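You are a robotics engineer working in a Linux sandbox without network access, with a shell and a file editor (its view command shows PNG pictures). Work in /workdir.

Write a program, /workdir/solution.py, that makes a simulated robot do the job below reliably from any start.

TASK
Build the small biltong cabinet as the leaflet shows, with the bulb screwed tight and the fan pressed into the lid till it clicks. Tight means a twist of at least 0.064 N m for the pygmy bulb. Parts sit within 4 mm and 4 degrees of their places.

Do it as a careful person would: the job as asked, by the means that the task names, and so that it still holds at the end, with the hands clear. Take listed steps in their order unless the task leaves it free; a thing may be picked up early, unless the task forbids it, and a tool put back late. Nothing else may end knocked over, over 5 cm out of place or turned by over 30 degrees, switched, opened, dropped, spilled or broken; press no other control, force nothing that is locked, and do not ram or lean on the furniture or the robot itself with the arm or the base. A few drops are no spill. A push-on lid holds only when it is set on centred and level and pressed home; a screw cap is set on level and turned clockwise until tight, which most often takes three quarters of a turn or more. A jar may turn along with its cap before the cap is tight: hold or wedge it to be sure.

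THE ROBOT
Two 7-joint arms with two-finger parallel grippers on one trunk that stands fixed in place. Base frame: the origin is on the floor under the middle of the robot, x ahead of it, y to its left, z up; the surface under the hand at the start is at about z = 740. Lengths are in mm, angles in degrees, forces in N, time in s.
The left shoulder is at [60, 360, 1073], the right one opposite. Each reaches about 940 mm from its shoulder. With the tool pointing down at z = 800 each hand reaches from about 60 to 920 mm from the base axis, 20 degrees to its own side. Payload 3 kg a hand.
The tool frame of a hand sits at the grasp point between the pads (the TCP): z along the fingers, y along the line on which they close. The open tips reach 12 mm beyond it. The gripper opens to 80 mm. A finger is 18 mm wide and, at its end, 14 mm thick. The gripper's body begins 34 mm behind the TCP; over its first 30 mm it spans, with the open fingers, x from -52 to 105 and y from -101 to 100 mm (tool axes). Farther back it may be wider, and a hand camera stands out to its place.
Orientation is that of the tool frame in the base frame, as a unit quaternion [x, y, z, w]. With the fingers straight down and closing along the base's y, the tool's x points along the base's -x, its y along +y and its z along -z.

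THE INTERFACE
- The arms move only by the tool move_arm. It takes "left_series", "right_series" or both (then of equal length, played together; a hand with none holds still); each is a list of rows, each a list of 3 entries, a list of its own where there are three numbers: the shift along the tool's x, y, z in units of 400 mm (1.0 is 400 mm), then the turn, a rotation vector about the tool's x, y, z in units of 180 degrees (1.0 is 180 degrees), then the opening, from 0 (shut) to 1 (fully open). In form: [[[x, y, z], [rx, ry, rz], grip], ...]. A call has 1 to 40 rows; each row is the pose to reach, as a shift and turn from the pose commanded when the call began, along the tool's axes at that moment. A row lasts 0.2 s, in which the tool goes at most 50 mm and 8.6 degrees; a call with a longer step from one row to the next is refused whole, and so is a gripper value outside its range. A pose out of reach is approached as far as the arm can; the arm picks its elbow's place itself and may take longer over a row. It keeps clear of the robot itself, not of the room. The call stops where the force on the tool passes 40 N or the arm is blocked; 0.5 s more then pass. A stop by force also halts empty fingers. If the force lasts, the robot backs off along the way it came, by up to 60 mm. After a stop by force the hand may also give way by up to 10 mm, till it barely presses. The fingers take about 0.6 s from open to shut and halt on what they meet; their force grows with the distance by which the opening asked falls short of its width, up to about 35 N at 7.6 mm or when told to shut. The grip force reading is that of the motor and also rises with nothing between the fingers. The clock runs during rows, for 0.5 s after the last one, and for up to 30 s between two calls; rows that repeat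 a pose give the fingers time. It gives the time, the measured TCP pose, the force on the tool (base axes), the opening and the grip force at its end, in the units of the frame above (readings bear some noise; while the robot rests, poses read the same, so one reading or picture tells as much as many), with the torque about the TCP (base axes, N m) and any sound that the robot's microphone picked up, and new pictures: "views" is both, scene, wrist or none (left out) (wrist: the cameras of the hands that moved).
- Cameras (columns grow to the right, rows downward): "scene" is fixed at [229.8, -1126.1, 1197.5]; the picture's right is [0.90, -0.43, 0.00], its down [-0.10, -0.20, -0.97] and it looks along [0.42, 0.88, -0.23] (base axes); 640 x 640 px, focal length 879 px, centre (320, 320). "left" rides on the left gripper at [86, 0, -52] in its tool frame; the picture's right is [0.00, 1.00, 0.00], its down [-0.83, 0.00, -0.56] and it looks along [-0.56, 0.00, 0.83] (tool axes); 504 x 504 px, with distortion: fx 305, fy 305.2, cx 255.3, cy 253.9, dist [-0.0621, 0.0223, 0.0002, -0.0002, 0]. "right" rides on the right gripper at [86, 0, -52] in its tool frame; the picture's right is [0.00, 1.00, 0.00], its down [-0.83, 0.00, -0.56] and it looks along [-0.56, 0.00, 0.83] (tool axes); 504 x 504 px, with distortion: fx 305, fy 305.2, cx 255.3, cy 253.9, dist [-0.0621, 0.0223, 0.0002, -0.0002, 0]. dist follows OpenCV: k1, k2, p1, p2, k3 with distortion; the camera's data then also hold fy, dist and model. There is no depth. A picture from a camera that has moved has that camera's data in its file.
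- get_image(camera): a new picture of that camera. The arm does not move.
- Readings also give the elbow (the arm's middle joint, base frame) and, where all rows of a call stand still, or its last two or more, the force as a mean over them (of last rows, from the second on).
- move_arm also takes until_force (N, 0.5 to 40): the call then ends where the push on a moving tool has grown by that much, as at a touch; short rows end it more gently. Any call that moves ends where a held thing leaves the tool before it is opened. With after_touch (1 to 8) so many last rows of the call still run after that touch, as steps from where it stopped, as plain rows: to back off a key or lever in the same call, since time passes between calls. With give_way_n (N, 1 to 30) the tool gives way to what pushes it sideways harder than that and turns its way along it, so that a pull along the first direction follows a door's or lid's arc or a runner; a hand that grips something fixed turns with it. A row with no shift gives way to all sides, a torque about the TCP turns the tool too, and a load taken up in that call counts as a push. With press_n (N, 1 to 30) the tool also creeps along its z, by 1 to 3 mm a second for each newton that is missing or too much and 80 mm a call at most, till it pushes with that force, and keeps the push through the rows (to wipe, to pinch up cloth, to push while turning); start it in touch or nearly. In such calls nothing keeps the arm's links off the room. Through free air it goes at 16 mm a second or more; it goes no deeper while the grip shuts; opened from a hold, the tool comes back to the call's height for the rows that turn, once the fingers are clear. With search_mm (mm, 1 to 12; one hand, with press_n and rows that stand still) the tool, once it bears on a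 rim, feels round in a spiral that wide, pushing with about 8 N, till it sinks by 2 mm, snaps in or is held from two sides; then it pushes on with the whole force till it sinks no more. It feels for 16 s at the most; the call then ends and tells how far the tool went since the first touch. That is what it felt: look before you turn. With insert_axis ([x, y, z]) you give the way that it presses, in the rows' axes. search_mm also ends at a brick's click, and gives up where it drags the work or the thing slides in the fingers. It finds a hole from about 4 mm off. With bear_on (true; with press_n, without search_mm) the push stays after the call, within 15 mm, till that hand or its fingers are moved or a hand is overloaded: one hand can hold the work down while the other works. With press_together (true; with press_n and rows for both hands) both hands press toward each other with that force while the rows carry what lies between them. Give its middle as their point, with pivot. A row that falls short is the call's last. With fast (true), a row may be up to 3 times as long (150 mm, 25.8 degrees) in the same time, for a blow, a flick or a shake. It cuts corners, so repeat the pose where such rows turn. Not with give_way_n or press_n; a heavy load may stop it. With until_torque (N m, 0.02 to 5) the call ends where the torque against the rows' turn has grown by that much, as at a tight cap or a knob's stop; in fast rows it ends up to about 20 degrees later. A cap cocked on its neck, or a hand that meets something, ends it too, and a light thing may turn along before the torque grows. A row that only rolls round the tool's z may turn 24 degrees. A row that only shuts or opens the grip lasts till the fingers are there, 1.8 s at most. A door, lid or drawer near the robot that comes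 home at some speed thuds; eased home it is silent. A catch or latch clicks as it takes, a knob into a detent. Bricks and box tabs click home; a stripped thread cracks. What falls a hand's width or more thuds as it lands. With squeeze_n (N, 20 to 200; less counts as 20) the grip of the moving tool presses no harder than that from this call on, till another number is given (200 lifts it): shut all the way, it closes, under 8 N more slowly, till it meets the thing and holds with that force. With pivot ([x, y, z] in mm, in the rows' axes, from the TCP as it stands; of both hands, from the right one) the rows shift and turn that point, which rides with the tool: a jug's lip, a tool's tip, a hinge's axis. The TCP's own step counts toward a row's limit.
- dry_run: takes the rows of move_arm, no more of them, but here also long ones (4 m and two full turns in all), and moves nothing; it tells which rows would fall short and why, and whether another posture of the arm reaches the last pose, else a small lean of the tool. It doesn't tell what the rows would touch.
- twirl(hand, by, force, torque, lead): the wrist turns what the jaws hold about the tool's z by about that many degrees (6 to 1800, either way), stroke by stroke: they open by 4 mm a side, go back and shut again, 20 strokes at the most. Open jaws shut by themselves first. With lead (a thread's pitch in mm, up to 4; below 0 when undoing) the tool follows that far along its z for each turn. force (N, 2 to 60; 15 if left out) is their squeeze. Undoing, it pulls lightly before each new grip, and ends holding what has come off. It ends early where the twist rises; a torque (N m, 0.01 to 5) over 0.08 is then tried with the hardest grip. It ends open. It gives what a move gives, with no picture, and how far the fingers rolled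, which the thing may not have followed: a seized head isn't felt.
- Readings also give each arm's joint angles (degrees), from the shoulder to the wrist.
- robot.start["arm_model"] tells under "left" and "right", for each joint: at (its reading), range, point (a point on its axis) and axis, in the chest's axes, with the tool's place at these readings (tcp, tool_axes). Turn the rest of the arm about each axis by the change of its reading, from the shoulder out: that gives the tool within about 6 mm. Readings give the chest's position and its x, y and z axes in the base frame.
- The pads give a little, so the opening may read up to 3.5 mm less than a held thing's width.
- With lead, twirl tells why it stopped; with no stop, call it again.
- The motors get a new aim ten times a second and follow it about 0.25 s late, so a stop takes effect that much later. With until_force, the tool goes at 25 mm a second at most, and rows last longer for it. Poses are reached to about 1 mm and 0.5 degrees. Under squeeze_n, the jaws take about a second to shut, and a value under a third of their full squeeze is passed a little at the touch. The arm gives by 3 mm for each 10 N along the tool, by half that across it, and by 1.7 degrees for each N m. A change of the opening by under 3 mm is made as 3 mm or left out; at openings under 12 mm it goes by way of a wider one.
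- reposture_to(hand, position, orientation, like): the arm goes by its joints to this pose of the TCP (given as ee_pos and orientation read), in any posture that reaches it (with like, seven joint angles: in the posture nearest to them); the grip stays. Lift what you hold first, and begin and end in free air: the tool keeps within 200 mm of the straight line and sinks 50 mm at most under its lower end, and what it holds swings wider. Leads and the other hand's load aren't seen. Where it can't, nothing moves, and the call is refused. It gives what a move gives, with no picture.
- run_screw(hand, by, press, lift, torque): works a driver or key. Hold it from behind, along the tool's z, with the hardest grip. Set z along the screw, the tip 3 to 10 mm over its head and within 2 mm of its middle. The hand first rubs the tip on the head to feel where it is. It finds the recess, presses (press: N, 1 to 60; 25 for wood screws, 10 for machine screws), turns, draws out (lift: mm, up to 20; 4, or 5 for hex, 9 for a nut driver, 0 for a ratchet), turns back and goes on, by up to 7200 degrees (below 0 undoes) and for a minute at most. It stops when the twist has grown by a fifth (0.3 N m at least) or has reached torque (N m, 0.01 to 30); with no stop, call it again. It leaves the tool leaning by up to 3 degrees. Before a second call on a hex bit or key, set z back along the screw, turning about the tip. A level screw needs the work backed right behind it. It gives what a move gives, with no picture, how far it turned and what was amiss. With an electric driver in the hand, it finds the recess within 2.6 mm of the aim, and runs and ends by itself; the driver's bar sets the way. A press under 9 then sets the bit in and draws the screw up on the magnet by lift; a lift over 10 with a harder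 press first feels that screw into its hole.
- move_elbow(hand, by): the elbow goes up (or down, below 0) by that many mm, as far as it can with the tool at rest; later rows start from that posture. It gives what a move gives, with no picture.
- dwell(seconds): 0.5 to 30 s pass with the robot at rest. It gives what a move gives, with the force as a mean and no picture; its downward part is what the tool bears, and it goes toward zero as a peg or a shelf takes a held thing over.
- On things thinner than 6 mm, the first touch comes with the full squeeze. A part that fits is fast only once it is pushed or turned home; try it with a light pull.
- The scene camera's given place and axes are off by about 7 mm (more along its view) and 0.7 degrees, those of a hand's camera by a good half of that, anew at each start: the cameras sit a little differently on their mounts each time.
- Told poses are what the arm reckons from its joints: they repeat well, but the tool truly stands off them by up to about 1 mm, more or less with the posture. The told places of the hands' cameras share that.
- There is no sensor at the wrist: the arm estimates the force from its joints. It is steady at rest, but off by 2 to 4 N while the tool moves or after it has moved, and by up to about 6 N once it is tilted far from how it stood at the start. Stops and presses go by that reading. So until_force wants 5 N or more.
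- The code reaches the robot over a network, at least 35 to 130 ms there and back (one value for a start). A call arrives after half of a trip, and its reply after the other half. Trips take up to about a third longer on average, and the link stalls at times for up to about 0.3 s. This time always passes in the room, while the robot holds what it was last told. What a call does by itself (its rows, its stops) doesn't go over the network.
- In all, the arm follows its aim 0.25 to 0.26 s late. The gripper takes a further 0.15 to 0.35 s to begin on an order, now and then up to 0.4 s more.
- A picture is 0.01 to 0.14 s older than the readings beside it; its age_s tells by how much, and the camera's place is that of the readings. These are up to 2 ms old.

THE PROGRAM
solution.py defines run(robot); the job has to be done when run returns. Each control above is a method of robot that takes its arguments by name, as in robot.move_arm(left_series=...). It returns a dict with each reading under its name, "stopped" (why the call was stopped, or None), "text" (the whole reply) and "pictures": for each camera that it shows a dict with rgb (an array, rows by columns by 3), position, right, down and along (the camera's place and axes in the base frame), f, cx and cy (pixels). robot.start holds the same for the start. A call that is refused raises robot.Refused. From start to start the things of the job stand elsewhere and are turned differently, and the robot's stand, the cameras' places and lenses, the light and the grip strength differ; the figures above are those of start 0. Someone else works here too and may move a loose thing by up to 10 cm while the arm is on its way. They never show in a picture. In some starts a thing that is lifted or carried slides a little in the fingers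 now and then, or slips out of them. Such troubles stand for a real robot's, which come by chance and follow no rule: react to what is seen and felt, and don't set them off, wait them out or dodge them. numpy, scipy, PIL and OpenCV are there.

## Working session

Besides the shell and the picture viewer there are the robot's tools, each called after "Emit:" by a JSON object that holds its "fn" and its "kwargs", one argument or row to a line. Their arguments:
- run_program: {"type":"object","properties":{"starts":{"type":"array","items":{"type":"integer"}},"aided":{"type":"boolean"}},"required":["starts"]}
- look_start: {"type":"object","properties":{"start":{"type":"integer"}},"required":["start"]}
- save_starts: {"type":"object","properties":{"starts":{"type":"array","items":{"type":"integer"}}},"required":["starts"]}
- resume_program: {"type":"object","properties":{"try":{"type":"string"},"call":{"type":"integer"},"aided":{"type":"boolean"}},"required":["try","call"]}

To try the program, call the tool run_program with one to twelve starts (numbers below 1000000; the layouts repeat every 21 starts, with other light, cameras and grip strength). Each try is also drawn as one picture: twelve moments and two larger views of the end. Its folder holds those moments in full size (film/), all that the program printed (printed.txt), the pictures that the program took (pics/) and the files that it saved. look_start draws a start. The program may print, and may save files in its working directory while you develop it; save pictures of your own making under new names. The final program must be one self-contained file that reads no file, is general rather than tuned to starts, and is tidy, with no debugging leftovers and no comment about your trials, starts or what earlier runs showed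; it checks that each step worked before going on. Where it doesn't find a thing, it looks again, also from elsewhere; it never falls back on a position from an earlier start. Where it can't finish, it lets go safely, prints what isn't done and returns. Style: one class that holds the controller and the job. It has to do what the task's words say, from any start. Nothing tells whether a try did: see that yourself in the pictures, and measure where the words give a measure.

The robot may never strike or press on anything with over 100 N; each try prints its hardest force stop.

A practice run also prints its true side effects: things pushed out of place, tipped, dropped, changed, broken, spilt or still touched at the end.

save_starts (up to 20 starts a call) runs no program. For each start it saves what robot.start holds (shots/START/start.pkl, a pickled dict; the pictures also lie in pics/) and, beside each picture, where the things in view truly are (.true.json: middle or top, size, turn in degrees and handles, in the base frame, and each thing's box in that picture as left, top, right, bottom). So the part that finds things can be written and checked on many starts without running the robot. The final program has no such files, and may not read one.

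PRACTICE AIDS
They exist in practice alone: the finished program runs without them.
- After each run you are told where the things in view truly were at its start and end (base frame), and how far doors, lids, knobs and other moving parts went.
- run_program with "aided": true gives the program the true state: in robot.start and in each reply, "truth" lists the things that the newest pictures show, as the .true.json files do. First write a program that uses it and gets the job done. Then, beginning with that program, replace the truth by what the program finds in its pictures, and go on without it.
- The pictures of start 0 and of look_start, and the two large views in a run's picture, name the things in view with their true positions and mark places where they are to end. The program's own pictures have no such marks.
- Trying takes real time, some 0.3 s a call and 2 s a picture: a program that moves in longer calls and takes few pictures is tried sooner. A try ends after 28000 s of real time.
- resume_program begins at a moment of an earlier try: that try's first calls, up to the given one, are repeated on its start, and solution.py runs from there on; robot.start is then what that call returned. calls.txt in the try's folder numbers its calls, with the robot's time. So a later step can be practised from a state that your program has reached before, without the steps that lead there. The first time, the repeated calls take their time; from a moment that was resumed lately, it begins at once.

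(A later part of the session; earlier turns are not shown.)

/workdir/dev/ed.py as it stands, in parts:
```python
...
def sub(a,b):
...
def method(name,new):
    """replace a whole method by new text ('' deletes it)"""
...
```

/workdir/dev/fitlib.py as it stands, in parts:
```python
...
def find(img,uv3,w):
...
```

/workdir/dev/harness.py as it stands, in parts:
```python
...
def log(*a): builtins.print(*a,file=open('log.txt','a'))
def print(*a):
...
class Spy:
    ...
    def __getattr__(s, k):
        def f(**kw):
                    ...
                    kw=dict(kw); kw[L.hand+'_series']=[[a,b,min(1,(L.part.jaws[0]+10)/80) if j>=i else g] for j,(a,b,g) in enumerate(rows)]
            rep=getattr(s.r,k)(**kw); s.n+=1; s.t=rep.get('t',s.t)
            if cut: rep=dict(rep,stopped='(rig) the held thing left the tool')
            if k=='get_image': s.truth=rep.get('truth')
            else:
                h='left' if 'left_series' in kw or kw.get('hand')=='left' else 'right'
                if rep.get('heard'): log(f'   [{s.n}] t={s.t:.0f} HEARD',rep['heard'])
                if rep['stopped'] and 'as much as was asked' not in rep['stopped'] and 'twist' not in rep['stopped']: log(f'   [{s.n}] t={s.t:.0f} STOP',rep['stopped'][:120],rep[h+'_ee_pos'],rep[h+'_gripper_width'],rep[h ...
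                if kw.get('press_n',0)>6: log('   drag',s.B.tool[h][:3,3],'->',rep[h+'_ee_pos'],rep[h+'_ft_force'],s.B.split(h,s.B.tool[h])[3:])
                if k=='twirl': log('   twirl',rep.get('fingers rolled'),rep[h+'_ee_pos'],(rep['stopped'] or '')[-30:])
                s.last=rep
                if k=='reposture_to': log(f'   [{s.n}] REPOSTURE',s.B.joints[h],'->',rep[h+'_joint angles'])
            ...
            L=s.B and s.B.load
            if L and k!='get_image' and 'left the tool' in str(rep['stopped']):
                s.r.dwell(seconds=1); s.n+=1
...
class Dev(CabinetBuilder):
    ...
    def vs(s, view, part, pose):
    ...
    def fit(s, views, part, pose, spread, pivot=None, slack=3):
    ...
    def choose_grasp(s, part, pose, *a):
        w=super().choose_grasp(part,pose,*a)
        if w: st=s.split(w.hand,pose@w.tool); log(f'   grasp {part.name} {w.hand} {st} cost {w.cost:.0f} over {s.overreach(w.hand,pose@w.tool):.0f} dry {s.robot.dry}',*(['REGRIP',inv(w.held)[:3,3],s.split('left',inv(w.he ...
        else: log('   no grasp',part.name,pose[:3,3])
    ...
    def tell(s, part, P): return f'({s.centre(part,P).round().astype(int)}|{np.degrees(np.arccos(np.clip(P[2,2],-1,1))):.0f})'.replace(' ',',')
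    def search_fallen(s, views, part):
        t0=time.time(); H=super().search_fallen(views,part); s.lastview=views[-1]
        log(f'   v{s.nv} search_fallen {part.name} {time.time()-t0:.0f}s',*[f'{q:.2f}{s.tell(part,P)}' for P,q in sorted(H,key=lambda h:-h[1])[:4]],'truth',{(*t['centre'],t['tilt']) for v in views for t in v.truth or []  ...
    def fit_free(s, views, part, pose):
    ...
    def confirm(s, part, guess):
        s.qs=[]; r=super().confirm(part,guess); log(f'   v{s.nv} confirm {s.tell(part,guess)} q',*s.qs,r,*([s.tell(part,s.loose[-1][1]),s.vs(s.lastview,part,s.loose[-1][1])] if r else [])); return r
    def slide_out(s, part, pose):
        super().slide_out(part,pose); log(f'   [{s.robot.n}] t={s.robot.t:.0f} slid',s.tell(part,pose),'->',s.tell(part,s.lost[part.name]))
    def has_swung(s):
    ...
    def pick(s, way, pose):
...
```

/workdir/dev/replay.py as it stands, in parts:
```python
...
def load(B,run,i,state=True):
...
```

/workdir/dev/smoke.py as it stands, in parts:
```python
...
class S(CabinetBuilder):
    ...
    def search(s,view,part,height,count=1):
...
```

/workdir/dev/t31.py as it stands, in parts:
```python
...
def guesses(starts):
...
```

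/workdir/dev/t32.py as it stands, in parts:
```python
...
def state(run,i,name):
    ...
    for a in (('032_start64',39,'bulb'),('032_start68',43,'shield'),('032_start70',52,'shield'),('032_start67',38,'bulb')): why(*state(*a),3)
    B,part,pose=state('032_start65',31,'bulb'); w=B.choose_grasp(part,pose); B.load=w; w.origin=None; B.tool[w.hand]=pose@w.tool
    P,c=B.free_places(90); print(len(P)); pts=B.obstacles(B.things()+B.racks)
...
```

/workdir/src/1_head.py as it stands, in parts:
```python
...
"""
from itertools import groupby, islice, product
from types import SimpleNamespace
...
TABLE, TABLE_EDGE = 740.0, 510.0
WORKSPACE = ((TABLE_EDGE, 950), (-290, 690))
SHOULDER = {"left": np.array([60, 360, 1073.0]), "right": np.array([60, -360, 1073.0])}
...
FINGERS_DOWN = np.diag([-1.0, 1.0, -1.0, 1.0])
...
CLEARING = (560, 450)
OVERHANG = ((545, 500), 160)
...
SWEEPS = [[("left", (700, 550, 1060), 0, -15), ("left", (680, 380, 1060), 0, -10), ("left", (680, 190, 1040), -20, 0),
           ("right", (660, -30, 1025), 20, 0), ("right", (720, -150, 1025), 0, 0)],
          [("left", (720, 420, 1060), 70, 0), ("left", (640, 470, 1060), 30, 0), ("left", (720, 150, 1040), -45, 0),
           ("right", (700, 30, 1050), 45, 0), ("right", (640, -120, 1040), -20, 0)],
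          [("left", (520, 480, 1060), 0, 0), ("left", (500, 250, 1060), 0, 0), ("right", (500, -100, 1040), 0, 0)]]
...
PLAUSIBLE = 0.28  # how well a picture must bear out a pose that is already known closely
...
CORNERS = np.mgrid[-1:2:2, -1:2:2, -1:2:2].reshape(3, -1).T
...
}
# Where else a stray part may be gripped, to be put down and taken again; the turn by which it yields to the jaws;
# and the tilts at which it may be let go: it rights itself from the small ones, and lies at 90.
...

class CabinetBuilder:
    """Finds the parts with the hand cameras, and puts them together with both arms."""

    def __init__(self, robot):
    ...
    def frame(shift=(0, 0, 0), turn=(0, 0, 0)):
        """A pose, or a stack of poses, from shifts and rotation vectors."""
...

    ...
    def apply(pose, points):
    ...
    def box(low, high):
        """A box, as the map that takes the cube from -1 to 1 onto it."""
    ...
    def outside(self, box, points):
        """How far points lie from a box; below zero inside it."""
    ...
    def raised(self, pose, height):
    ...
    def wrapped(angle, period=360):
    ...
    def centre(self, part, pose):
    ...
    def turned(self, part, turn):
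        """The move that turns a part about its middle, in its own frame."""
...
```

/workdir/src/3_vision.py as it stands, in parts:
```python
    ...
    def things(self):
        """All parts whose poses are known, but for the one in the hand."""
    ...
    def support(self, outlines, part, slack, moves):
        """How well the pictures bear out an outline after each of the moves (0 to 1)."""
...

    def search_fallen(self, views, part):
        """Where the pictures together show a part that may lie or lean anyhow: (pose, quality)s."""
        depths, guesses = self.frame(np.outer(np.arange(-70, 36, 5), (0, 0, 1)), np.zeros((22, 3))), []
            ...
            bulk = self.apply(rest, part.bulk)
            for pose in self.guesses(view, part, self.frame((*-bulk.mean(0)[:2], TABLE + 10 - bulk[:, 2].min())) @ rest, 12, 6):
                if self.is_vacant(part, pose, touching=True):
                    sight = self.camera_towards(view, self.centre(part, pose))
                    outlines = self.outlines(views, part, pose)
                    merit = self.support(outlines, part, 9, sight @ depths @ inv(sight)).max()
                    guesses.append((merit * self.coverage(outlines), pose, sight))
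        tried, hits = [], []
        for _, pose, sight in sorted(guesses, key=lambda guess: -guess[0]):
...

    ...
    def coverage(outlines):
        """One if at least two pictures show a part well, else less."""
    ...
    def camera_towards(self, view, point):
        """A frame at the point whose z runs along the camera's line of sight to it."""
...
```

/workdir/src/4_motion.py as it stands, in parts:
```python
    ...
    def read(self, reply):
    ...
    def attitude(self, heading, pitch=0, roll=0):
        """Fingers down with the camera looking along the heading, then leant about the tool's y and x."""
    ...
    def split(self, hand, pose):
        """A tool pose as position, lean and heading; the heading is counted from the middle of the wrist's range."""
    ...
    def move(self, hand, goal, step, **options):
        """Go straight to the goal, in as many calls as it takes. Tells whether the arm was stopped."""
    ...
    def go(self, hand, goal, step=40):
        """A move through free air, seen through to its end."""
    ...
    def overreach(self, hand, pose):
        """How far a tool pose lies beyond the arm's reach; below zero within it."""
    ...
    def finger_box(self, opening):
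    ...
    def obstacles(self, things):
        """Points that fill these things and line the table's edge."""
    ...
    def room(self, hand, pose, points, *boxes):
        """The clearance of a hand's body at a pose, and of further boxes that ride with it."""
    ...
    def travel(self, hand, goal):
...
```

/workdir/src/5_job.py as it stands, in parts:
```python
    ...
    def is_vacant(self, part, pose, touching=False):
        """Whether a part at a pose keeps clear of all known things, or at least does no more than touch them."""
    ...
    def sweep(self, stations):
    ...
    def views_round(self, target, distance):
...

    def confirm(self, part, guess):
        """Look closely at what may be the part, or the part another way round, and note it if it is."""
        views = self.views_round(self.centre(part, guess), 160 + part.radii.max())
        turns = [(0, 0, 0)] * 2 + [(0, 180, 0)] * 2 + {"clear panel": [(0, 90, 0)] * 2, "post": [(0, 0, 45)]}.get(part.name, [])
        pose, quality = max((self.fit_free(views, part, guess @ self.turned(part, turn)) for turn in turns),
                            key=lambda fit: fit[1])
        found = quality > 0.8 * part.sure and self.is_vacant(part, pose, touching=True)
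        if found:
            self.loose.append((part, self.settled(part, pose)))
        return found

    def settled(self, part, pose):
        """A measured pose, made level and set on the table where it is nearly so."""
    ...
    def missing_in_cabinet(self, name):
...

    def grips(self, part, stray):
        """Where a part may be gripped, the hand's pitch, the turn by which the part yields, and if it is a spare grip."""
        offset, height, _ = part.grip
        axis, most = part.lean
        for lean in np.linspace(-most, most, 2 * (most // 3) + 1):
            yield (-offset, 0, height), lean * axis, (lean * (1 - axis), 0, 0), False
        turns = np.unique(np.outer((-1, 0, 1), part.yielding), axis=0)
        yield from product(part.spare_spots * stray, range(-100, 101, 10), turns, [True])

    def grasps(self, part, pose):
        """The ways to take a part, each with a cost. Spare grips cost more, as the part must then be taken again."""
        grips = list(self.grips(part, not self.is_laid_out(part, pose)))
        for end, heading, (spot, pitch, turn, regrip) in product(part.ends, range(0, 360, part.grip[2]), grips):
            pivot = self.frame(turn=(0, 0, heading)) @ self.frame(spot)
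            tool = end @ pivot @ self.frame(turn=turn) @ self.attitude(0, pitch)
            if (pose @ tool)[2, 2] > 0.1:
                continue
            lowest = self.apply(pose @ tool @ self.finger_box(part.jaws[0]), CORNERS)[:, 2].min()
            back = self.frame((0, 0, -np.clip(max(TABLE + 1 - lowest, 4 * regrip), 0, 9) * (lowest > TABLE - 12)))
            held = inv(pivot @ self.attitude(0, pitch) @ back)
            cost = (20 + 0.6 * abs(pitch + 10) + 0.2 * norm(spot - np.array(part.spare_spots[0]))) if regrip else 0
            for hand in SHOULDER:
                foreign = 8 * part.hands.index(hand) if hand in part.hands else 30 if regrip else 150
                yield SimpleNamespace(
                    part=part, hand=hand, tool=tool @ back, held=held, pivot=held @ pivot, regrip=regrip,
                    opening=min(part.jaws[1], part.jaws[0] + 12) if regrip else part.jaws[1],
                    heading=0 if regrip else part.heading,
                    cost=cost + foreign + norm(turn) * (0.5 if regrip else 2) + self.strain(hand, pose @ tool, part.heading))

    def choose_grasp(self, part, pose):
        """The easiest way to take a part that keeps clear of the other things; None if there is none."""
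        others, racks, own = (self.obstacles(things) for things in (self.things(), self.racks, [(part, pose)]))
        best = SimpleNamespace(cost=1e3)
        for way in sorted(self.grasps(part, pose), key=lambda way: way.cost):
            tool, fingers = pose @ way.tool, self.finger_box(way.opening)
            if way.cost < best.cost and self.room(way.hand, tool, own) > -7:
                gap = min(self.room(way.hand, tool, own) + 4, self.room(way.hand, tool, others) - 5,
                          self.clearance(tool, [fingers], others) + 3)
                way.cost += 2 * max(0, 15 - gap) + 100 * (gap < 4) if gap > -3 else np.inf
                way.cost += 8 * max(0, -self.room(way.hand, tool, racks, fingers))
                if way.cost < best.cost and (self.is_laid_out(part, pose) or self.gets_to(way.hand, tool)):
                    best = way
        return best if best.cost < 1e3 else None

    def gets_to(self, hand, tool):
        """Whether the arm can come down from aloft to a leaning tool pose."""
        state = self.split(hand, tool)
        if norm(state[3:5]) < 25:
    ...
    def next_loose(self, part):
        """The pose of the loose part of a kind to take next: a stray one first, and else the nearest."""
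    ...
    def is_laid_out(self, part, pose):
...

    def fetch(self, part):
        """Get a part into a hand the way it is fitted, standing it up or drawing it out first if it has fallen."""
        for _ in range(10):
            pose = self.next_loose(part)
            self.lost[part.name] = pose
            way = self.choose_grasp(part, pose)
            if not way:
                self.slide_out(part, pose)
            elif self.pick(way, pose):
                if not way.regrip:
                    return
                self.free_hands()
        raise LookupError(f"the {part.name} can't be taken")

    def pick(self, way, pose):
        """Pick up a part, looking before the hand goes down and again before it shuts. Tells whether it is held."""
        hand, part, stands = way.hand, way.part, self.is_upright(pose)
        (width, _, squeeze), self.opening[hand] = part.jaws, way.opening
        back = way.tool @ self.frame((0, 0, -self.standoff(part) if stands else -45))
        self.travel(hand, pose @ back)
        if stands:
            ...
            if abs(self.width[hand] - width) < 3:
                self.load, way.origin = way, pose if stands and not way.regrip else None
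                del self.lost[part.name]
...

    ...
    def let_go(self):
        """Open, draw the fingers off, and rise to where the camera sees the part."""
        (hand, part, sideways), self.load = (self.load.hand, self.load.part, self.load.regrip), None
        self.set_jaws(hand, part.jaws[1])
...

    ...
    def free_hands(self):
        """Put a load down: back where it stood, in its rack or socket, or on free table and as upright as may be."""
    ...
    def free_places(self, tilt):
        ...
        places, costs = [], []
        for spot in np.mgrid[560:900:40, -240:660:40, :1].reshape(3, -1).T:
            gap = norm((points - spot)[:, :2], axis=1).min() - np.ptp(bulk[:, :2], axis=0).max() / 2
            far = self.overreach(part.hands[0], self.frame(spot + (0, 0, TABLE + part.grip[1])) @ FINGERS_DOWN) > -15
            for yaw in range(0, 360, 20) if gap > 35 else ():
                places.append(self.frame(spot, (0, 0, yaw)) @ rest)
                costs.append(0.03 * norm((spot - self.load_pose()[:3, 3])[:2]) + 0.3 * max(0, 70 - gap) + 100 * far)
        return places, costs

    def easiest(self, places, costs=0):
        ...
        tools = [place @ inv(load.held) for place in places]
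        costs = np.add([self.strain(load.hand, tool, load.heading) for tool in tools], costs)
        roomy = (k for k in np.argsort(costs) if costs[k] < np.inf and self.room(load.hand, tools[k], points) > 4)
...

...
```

```bash
cd /workdir/dev && cat > p9.py <<'P'
from ed import *
s=open('/workdir/src/1_head.py').read()
i=s.index('# Where else a stray part'); j=s.index('\n\nclass CabinetBuilder')
s=s[:i]+'''# Where else a stray part may be gripped, to be put down and taken again; the turn about its length by which it yields
# to the jaws; and the tilts at which it may be let go: it rights itself from the small ones, and lies at 90.
SPARE_GRIPS = {
    "post": ([(0, 0, z) for z in (165, 130, 97.5)], (0, 0, 20), (0, 90)),
    "rod": ([(x, 0, 0) for x in (45, -45, 80, -80)], (20, 0, 0), (0,)),
    "shield": ([(0, 0, z) for z in (55, 38, 18)], (0, 0, 0), (0, 12, 24, 90)),
    "bulb": ([(0, 0, 37)], (0, 0, 0), (90,)),
    "fan": ([(0, 0, 16)], (0, 0, 0), (0, 15, 30, 45, 90)),
}
SKEW = 25  # how far the jaws may come askew at such a grip
'''+s[j:]
open('/workdir/src/1_head.py','w').write(s)
method('grips','''
    def grips(self, part, stray):
        """How a part may be gripped: the spot, the hand as it comes and once the part has yielded, the jaws, a cost."""
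        (offset, height, _), (axis, most), (width, opening, _) = part.grip, part.lean, part.jaws
        for lean in np.linspace(-most, most, 2 * (most // 3) + 1):
            pitch, roll = lean * axis, lean * (1 - axis)
            yield (-offset, 0, height), self.attitude(0, pitch, roll), self.attitude(0, pitch), opening, 2 * abs(roll), False
        twists = np.unique(np.outer((-1, 0, 1), part.yielding), axis=0)
        for spot, pitch, twist, skew in product(part.spare_spots * stray, range(-150, 151, 10), twists, (0, -SKEW, SKEW)):
            coming = self.frame(turn=twist) @ self.attitude(0, pitch) @ self.frame(turn=(0, 0, skew))
            cost = 0.6 * abs(pitch + 10) + 0.2 * norm(np.subtract(spot, part.spare_spots[0])) + norm(twist) + abs(skew)
            opening = min(80, width + 9 + 0.25 * norm(twist) + 0.55 * abs(skew))
            yield spot, coming, self.attitude(0, pitch), opening, 20 + cost, True
''')
method('grasps','''
    def grasps(self, part, pose):
        """The ways to take a part that are within an arm's range, each with its cost."""
        rounds = [self.frame(turn=(0, 0, heading)) for heading in range(0, 360, part.grip[2])]
        for spot, coming, shut, opening, cost, spare in self.grips(part, not self.is_laid_out(part, pose)):
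            fingers = self.apply(self.finger_box(opening), CORNERS)
            for end, pivot in product(part.ends, rounds @ self.frame(spot)):
                tool = pose @ end @ pivot @ coming
                if tool[2, 2] > (-0.4 if spare else 0.1):
                    continue
                depth = TABLE + 0.5 - self.apply(tool, fingers)[:, 2].min()
                back = max(4 * spare, depth / -tool[2, 2] if tool[2, 2] < -0.4 else 0)
                if back > 9.5:
                    continue
                back = self.frame((0, 0, -back))
                for hand in SHOULDER:
                    foreign = 8 * part.hands.index(hand) if hand in part.hands else 15 if spare else 150
                    strain = self.strain(hand, tool @ back, part.heading)
                    if strain < np.inf:
                        yield SimpleNamespace(part=part, hand=hand, tool=end @ pivot @ coming @ back, opening=opening,
                                              held=inv(pivot @ shut @ back), pivot=inv(shut @ back), spare=spare,
                                              cost=cost + foreign + strain)
''')
method('choose_grasp','''
    def choose_grasp(self, part, pose):
        """The easiest way to take a part that keeps clear of the other things; None if there is none."""
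        others, racks, own = (self.obstacles(things) for things in (self.things(), self.racks, [(part, pose)]))
        best = SimpleNamespace(cost=1e3)
        for way in sorted(self.grasps(part, pose), key=lambda way: way.cost):
            tool, fingers = pose @ way.tool, self.finger_box(way.opening)
            if way.cost > best.cost:
                break
            gap = self.outside(tool @ fingers, others).min() + 1
            for points, allowance in ((own, 4), (others, -3)):
                gap = min(gap, self.room(way.hand, tool, points) + allowance) if gap > 0 else gap
            if gap > 0:
                way.cost += 2 * max(0, 15 - gap) + 60 * (gap < 4) + 8 * max(0, -self.room(way.hand, tool, racks, fingers))
                if way.cost < best.cost and (self.is_laid_out(part, pose) or self.gets_to(way.hand, tool)):
                    best = way
        return best if best.cost < 1e3 else None
''')
sub('pose if stands and not way.regrip else None','pose if stands and not way.spare else None')
sub('self.load.regrip), None','self.load.spare), None')
sub('self.strain(load.hand, tool, load.heading) for tool in tools','self.strain(load.hand, tool, load.part.heading) for tool in tools')
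method('fetch','''
    def fetch(self, part):
        """Get a part into a hand the way it is fitted, standing it up or drawing it out first if it has fallen."""
        missed = np.zeros(3)
        for _ in range(14):
            pose = self.lost[part.name] = self.next_loose(part)
            way, middle = self.choose_grasp(part, pose), self.centre(part, pose)
            wedged = norm(middle - missed) < 5 and not self.is_laid_out(part, pose)
            if (wedged or not way) and self.slide_out(part, pose):
                missed = np.zeros(3)
            elif not way:
                raise LookupError(f"the {part.name} can't be reached")
            elif not self.pick(way, pose):
                missed = middle
            elif way.spare:
                self.free_hands()
            else:
                return
        raise LookupError(f"the {part.name} can't be taken")
''')
method('slide_out','''
    def way_out(self, part, pose):
        """The level shift that brings a part furthest into the open and within reach; lengthwise if it could roll."""
        bulk, boxes = self.apply(pose, part.bulk), [at @ thing.box for thing, at in self.things() + self.racks]
        axis = pose[:2, 0 if part.name == "rod" else 2]
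        rolls = (part.name == "rod" or not part.symmetry) and norm(axis) > 0.5
        merits = [(-np.inf, np.zeros(3))]
        for angle in np.arctan2(*axis[::-1]) + np.radians((-8, 0, 8, 172, 180, 188) if rolls else range(0, 360, 30)):
            shifts = np.outer(range(0, 91, 10), (np.cos(angle), np.sin(angle), 0))
            gaps = [min(bulk[:, 0].min() + shift[0] - TABLE_EDGE, *(self.outside(box, bulk + shift).min() for box in boxes))
                    for shift in shifts]
            for shift, gap in takewhile(lambda step: step[1] > min(gaps[0], 0) - 3, zip(shifts[1:], gaps[1:])):
                above = self.frame(bulk.mean(0) + shift) @ FINGERS_DOWN
                beyond = min(self.overreach(hand, above) for hand in SHOULDER)
                merits.append((min(gap, 35) - max(0, beyond + 15) - 0.05 * norm(shift), shift))
        return max(merits, key=lambda merit: merit[0])[1]

    def drag_plan(self, part, pose):
        """The moves by which to draw a part out, and the spots where the fingertips may press on it.

        A panel goes to the clearing, and once it lies flat there, on to the table's edge."""
        middle = self.centre(part, pose)
        if "panel" not in part.name or abs(pose[2, 1]) < 0.5:
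            spots = middle + np.outer((0, -0.6, 0.6), pose[:3, :3] @ max(part.box[:3, :3], key=norm))
            return [self.frame(self.way_out(part, pose))], spots
        way = np.r_[CLEARING - middle[:2], 0]
        if middle[2] > TABLE + 5 or norm(way) > 95:
            spots = self.apply(pose, list(product((0, -30, 30), [0], (84, 50, 118, 20, 148))))
            return [self.frame(way * min(1, 160 / norm(way)))], spots
        turn = self.wrapped(OVERHANG[1] - np.degrees(np.arctan2(pose[1, 2], pose[0, 2])), 360 / len(part.ends))
        stops = (CLEARING, 0), (CLEARING, turn), (OVERHANG[0], turn)
        return [self.frame((*place, middle[2]), (0, 0, turn)) @ self.frame(-middle) for place, turn in stops], [middle]

    def slide_out(self, part, pose):
        """Draw a part that can't be gripped along under the fingertips. Tells whether the hand has room for that."""
        moves, spots = self.drag_plan(part, pose)
        middle, bulk, is_panel = self.centre(part, pose), self.apply(pose, part.bulk), "panel" in part.name
        options = []
        for spot, hand, heading, pitch in product(spots, SHOULDER, range(0, 360, 10), (0, -20, 20, 40)):
            top = bulk[norm((bulk - spot)[:, :2], axis=1) < 10, 2].max(initial=spot[2])
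            tool = self.frame((*spot[:2], top)) @ self.attitude(heading, pitch) @ self.frame((0, 0, -12))
            tools = [tool] + [move @ tool for move in moves]
            aslant = abs(tool[:3, 1] @ pose[:3, 1]) * is_panel
            cost = sum(self.strain(hand, tool, 0) for tool in tools) + 0.3 * norm(spot - middle) + 150 * aslant
            options += [(cost, hand, tools)] * (cost < np.inf)
        points = self.obstacles(self.things())
        for _, hand, tools in sorted(options, key=lambda option: option[0]):
            if min(self.room(hand, tool, points) for tool in tools) > 8:
                self.opening[hand] = 44 * is_panel
                self.drag(hand, part, pose, tools)
                return True
        return False

    def drag(self, hand, part, pose, tools):
        """Press on a part at the first tool pose, and draw it along level through the others."""
        self.travel(hand, self.raised(tools[0], 25))
        if self.move(hand, self.raised(tools[0], -25), 2, until_force=6):
            grip = self.tool[hand]
            flat = self.centre(part, pose)[2] < TABLE + 5
            for tool in tools[1:]:
                goal = self.raised(tool, self.tool[hand][2, 3] - tool[2, 3])
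                if self.move(hand, goal, 10 if flat else 2.5, press_n=10 if "panel" in part.name else 6):
                    break
            self.lost[part.name] = self.tool[hand] @ inv(grip) @ pose
        self.go(hand, self.raised(self.tool[hand], 40), 15)
''')
sub('groupby, islice, product','groupby, islice, product, takewhile')
sub('np.mgrid[560:900:40, -240:660:40, :1]','np.mgrid[575:900:30, -240:660:30, :1]')
sub('for yaw in range(0, 360, 20) if gap > 35 else ():','for yaw in range(0, 360, 20) if gap > 12 else ():')
sub('0.3 * max(0, 70 - gap) + 100 * far','max(0, 50 - gap) + 60 * far')
# searching
sub('''    def search_fallen(self, views, part):
        """Where the pictures together show a part that may lie or lean anyhow: (pose, quality)s."""''','''    def search_fallen(self, views, part, floor):
        """Where the pictures together show a part that may lie or lean anyhow, near a height: (pose, quality)s."""''')
sub('''            for pose in self.guesses(view, part, self.frame((*-bulk.mean(0)[:2], TABLE + 10 - bulk[:, 2].min())) @ rest, 12, 6):
                if self.is_vacant(part, pose, touching=True):
                    sight = self.camera_towards(view, self.centre(part, pose))
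                    outlines = self.outlines(views, part, pose)
                    merit = self.support(outlines, part, 9, sight @ depths @ inv(sight)).max()
                    guesses.append((merit * self.coverage(outlines), pose, sight))
''','''            rest = self.frame((*-bulk.mean(0)[:2], floor + 10 - bulk[:, 2].min())) @ rest
            for guess in self.guesses(view, part, rest, 12, 6):
                sight = self.camera_towards(view, self.centre(part, guess))
                nearer = (self.frame(-lift * sight[:3, 2]) @ guess for lift in (0, 20, 40))
                for pose in islice((pose for pose in nearer if self.is_vacant(part, pose, touching=True)), 1):
                    sight, outlines = self.camera_towards(view, self.centre(part, pose)), self.outlines(views, part, pose)
                    merit = self.support(outlines, part, 9, sight @ depths @ inv(sight)).max()
                    guesses.append((merit * self.coverage(outlines), pose, sight))
''')
method('recover','''
    def lookouts(self, part):
        """Pictures in which to search for a stray part, and the height at which: about where it was last, on top of the
        cabinet, and all over the table."""
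        last = self.lost.get(part.name)
        places = [] if last is None else [((*self.centre(part, last)[:2], TABLE + 30), TABLE)]
        if not self.missing_in_cabinet("post"):
            top = self.apply(self.cabinet, (0, 0, self.parts["frame"].top))
            above = last is not None and self.outside(self.cabinet @ self.box((-80, -105, 150), (80, 105, 500)), last[:3, 3]) < 0
            places.insert(0 if above else 1, (top, top[2]))
        for target, floor in places:
            yield self.views_round(target, 340 if floor == TABLE else 260), floor
        for stations in SWEEPS:
            yield self.sweep(stations), TABLE

    def recover(self, part):
        """Find a part that has gone astray, however it lies. A doubtful find counts only once there is no clear one."""
        last, tried, finds = self.lost.get(part.name), [], [(0.8 * part.sure, None)]
        for views, floor in self.lookouts(part):
            standing = [pose for view in views for pose, _ in self.search(view, part, floor + part.rest)[:1]]
            hits = [self.fit_free(views, part, pose) for pose in standing + [last] * (last is not None)]
            hits = sorted(hits + self.search_fallen(views, part, floor), key=lambda hit: -hit[1])
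            fresh = (guess for guess, quality in hits if quality > PLAUSIBLE and self.is_new_find(part, guess, tried))
            for guess in islice(fresh, 3):
                tried.append(guess)
                finds.append(self.confirm(part, guess))
                if finds[-1][0] > max(0.53, 0.9 * part.sure):
                    break
            else:
                continue
            break
        pose = max(finds, key=lambda find: find[0])[1]
        if pose is None:
            raise LookupError(f"no {part.name} is to be seen")
        self.loose.append((part, self.settled(part, pose)))
        self.lost.pop(part.name, None)

    def is_new_find(self, part, pose, tried):
        middle = self.centre(part, pose)
        return (middle[0] < WORKSPACE[0][1] + 20 and self.is_vacant(part, pose, touching=True)
                and all(norm(middle - self.centre(part, other)) > 8 for other in tried))
''')
method('confirm','''
    def confirm(self, part, guess):
        """Look closely at what may be the part, or the part another way round: how well it is borne out, and its pose."""
        views = self.views_round(self.centre(part, guess), 160 + part.radii.max())
        turns = [(0, 0, 0)] * 2 + [(0, 180, 0)] * 2 + {"clear panel": [(0, 90, 0)] * 2, "post": [(0, 0, 45)]}.get(part.name, [])
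        pose, quality = max((self.fit_free(views, part, guess @ self.turned(part, turn)) for turn in turns),
                            key=lambda fit: fit[1])
        return quality * self.is_vacant(part, pose, touching=True), pose
''')
s=open('/workdir/dev/harness.py').read()
s=s.replace("w.regrip","w.spare").replace("def search_fallen(s, views, part):","def search_fallen(s, views, part, floor):").replace("search_fallen(views,part);","search_fallen(views,part,floor);")
s=s.replace("""*s.qs,r,*([s.tell(part,s.loose[-1][1]),s.vs(s.lastview,part,s.loose[-1][1])] if r else [])); return r""","""*s.qs,r[0]>max(0.53,0.9*part.sure),s.tell(part,r[1]),s.vs(s.lastview,part,r[1])); return r""")
s=s.replace("""super().slide_out(part,pose); log(f'   [{s.robot.n}] t={s.robot.t:.0f} slid',s.tell(part,pose),'->',s.tell(part,s.lost[part.name]))""","""r=super().slide_out(part,pose); log(f'   [{s.robot.n}] t={s.robot.t:.0f} slid',s.tell(part,pose),'->',s.tell(part,s.lost[part.name]),r); return r""")
s=s.replace("kw.get('press_n',0)>6:","kw.get('press_n',0) and len(kw[h+'_series'])>3:")
open('/workdir/dev/harness.py','w').write(s)
P
python3 p9.py && python3 smoke.py q 0 7 2>&1 | tail -5 && cat > t33.py <<'P'
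from t32 import *
for a in (('032_start64',39,'bulb'),('032_start68',43,'shield'),('032_start70',52,'shield'),('032_start67',38,'bulb'),('032_start65',31,'bulb'),('032_start63',43,'shield'),('031_start44',41,'post')):
    B,part,pose=state(*a); t0=time.time(); w=B.choose_grasp(part,pose); print(a,B.centre(part,pose).round(),'%.1fs'%(time.time()-t0),w and (w.hand,B.split(w.hand,pose@w.tool).round(),round(w.cost),w.opening,B.split('left',inv(w.held))[3:5].round()),'way out',B.way_out(part,pose).round())
    B.drag=lambda hand,part,pose,tools: print('    drag',hand,B.split(hand,tools[0]).round()); B.slide_out(part,pose)
    if w:
        B.load=w; w.origin=None; B.tool[w.hand]=pose@w.tool; t0=time.time(); B.let_go=lambda:0
        B.lower_to=lambda p: print('    put',B.centre(part,p).round(),'tilt %.0f'%np.degrees(np.arccos(min(1,p[2,2]))),B.split(w.hand,p@inv(w.held)).round(),'%.1fs'%(time.time()-t0)); B.free_hands()
P
python3 t33.py
```

```text
The cabinet is built.
0 419 2930 80 over 2 roll 138 12s base:l-9/0/c0 shield:r205/42/c27 fan:r29/0/c0 rod:r90/0/c76 rod:r90/0/c73 lid:r195/21/c12 fan:r20/0/c0
    between_supports end panel 15 [ 598.   140.  1050.5    0.     0.    90. ]
The cabinet is built.
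7 419 2926 80 over 2 roll 134 13s fan:r62/9/c9 base:l-17/0/c0 shield:r202/33/c18 rod:r90/0/c76 rod:r90/0/c73 lid:r190/21/c11 fan:r20/0/c0
('032_start64', 39, 'bulb') [853.  80. 754.] 0.1s None way out [-49.  75.   0.]Traceback (most recent call last):
  File "/workdir/dev/t33.py", line 4, in <module>
    B.drag=lambda hand,part,pose,tools: print('    drag',hand,B.split(hand,tools[0]).round()); B.slide_out(part,pose)
                                                                                               ~~~~~~~~~~~^^^^^^^^^^^
  File "<string>", line 1163, in slide_out
TypeError: can't multiply sequence by non-int of type 'numpy.bool'
```

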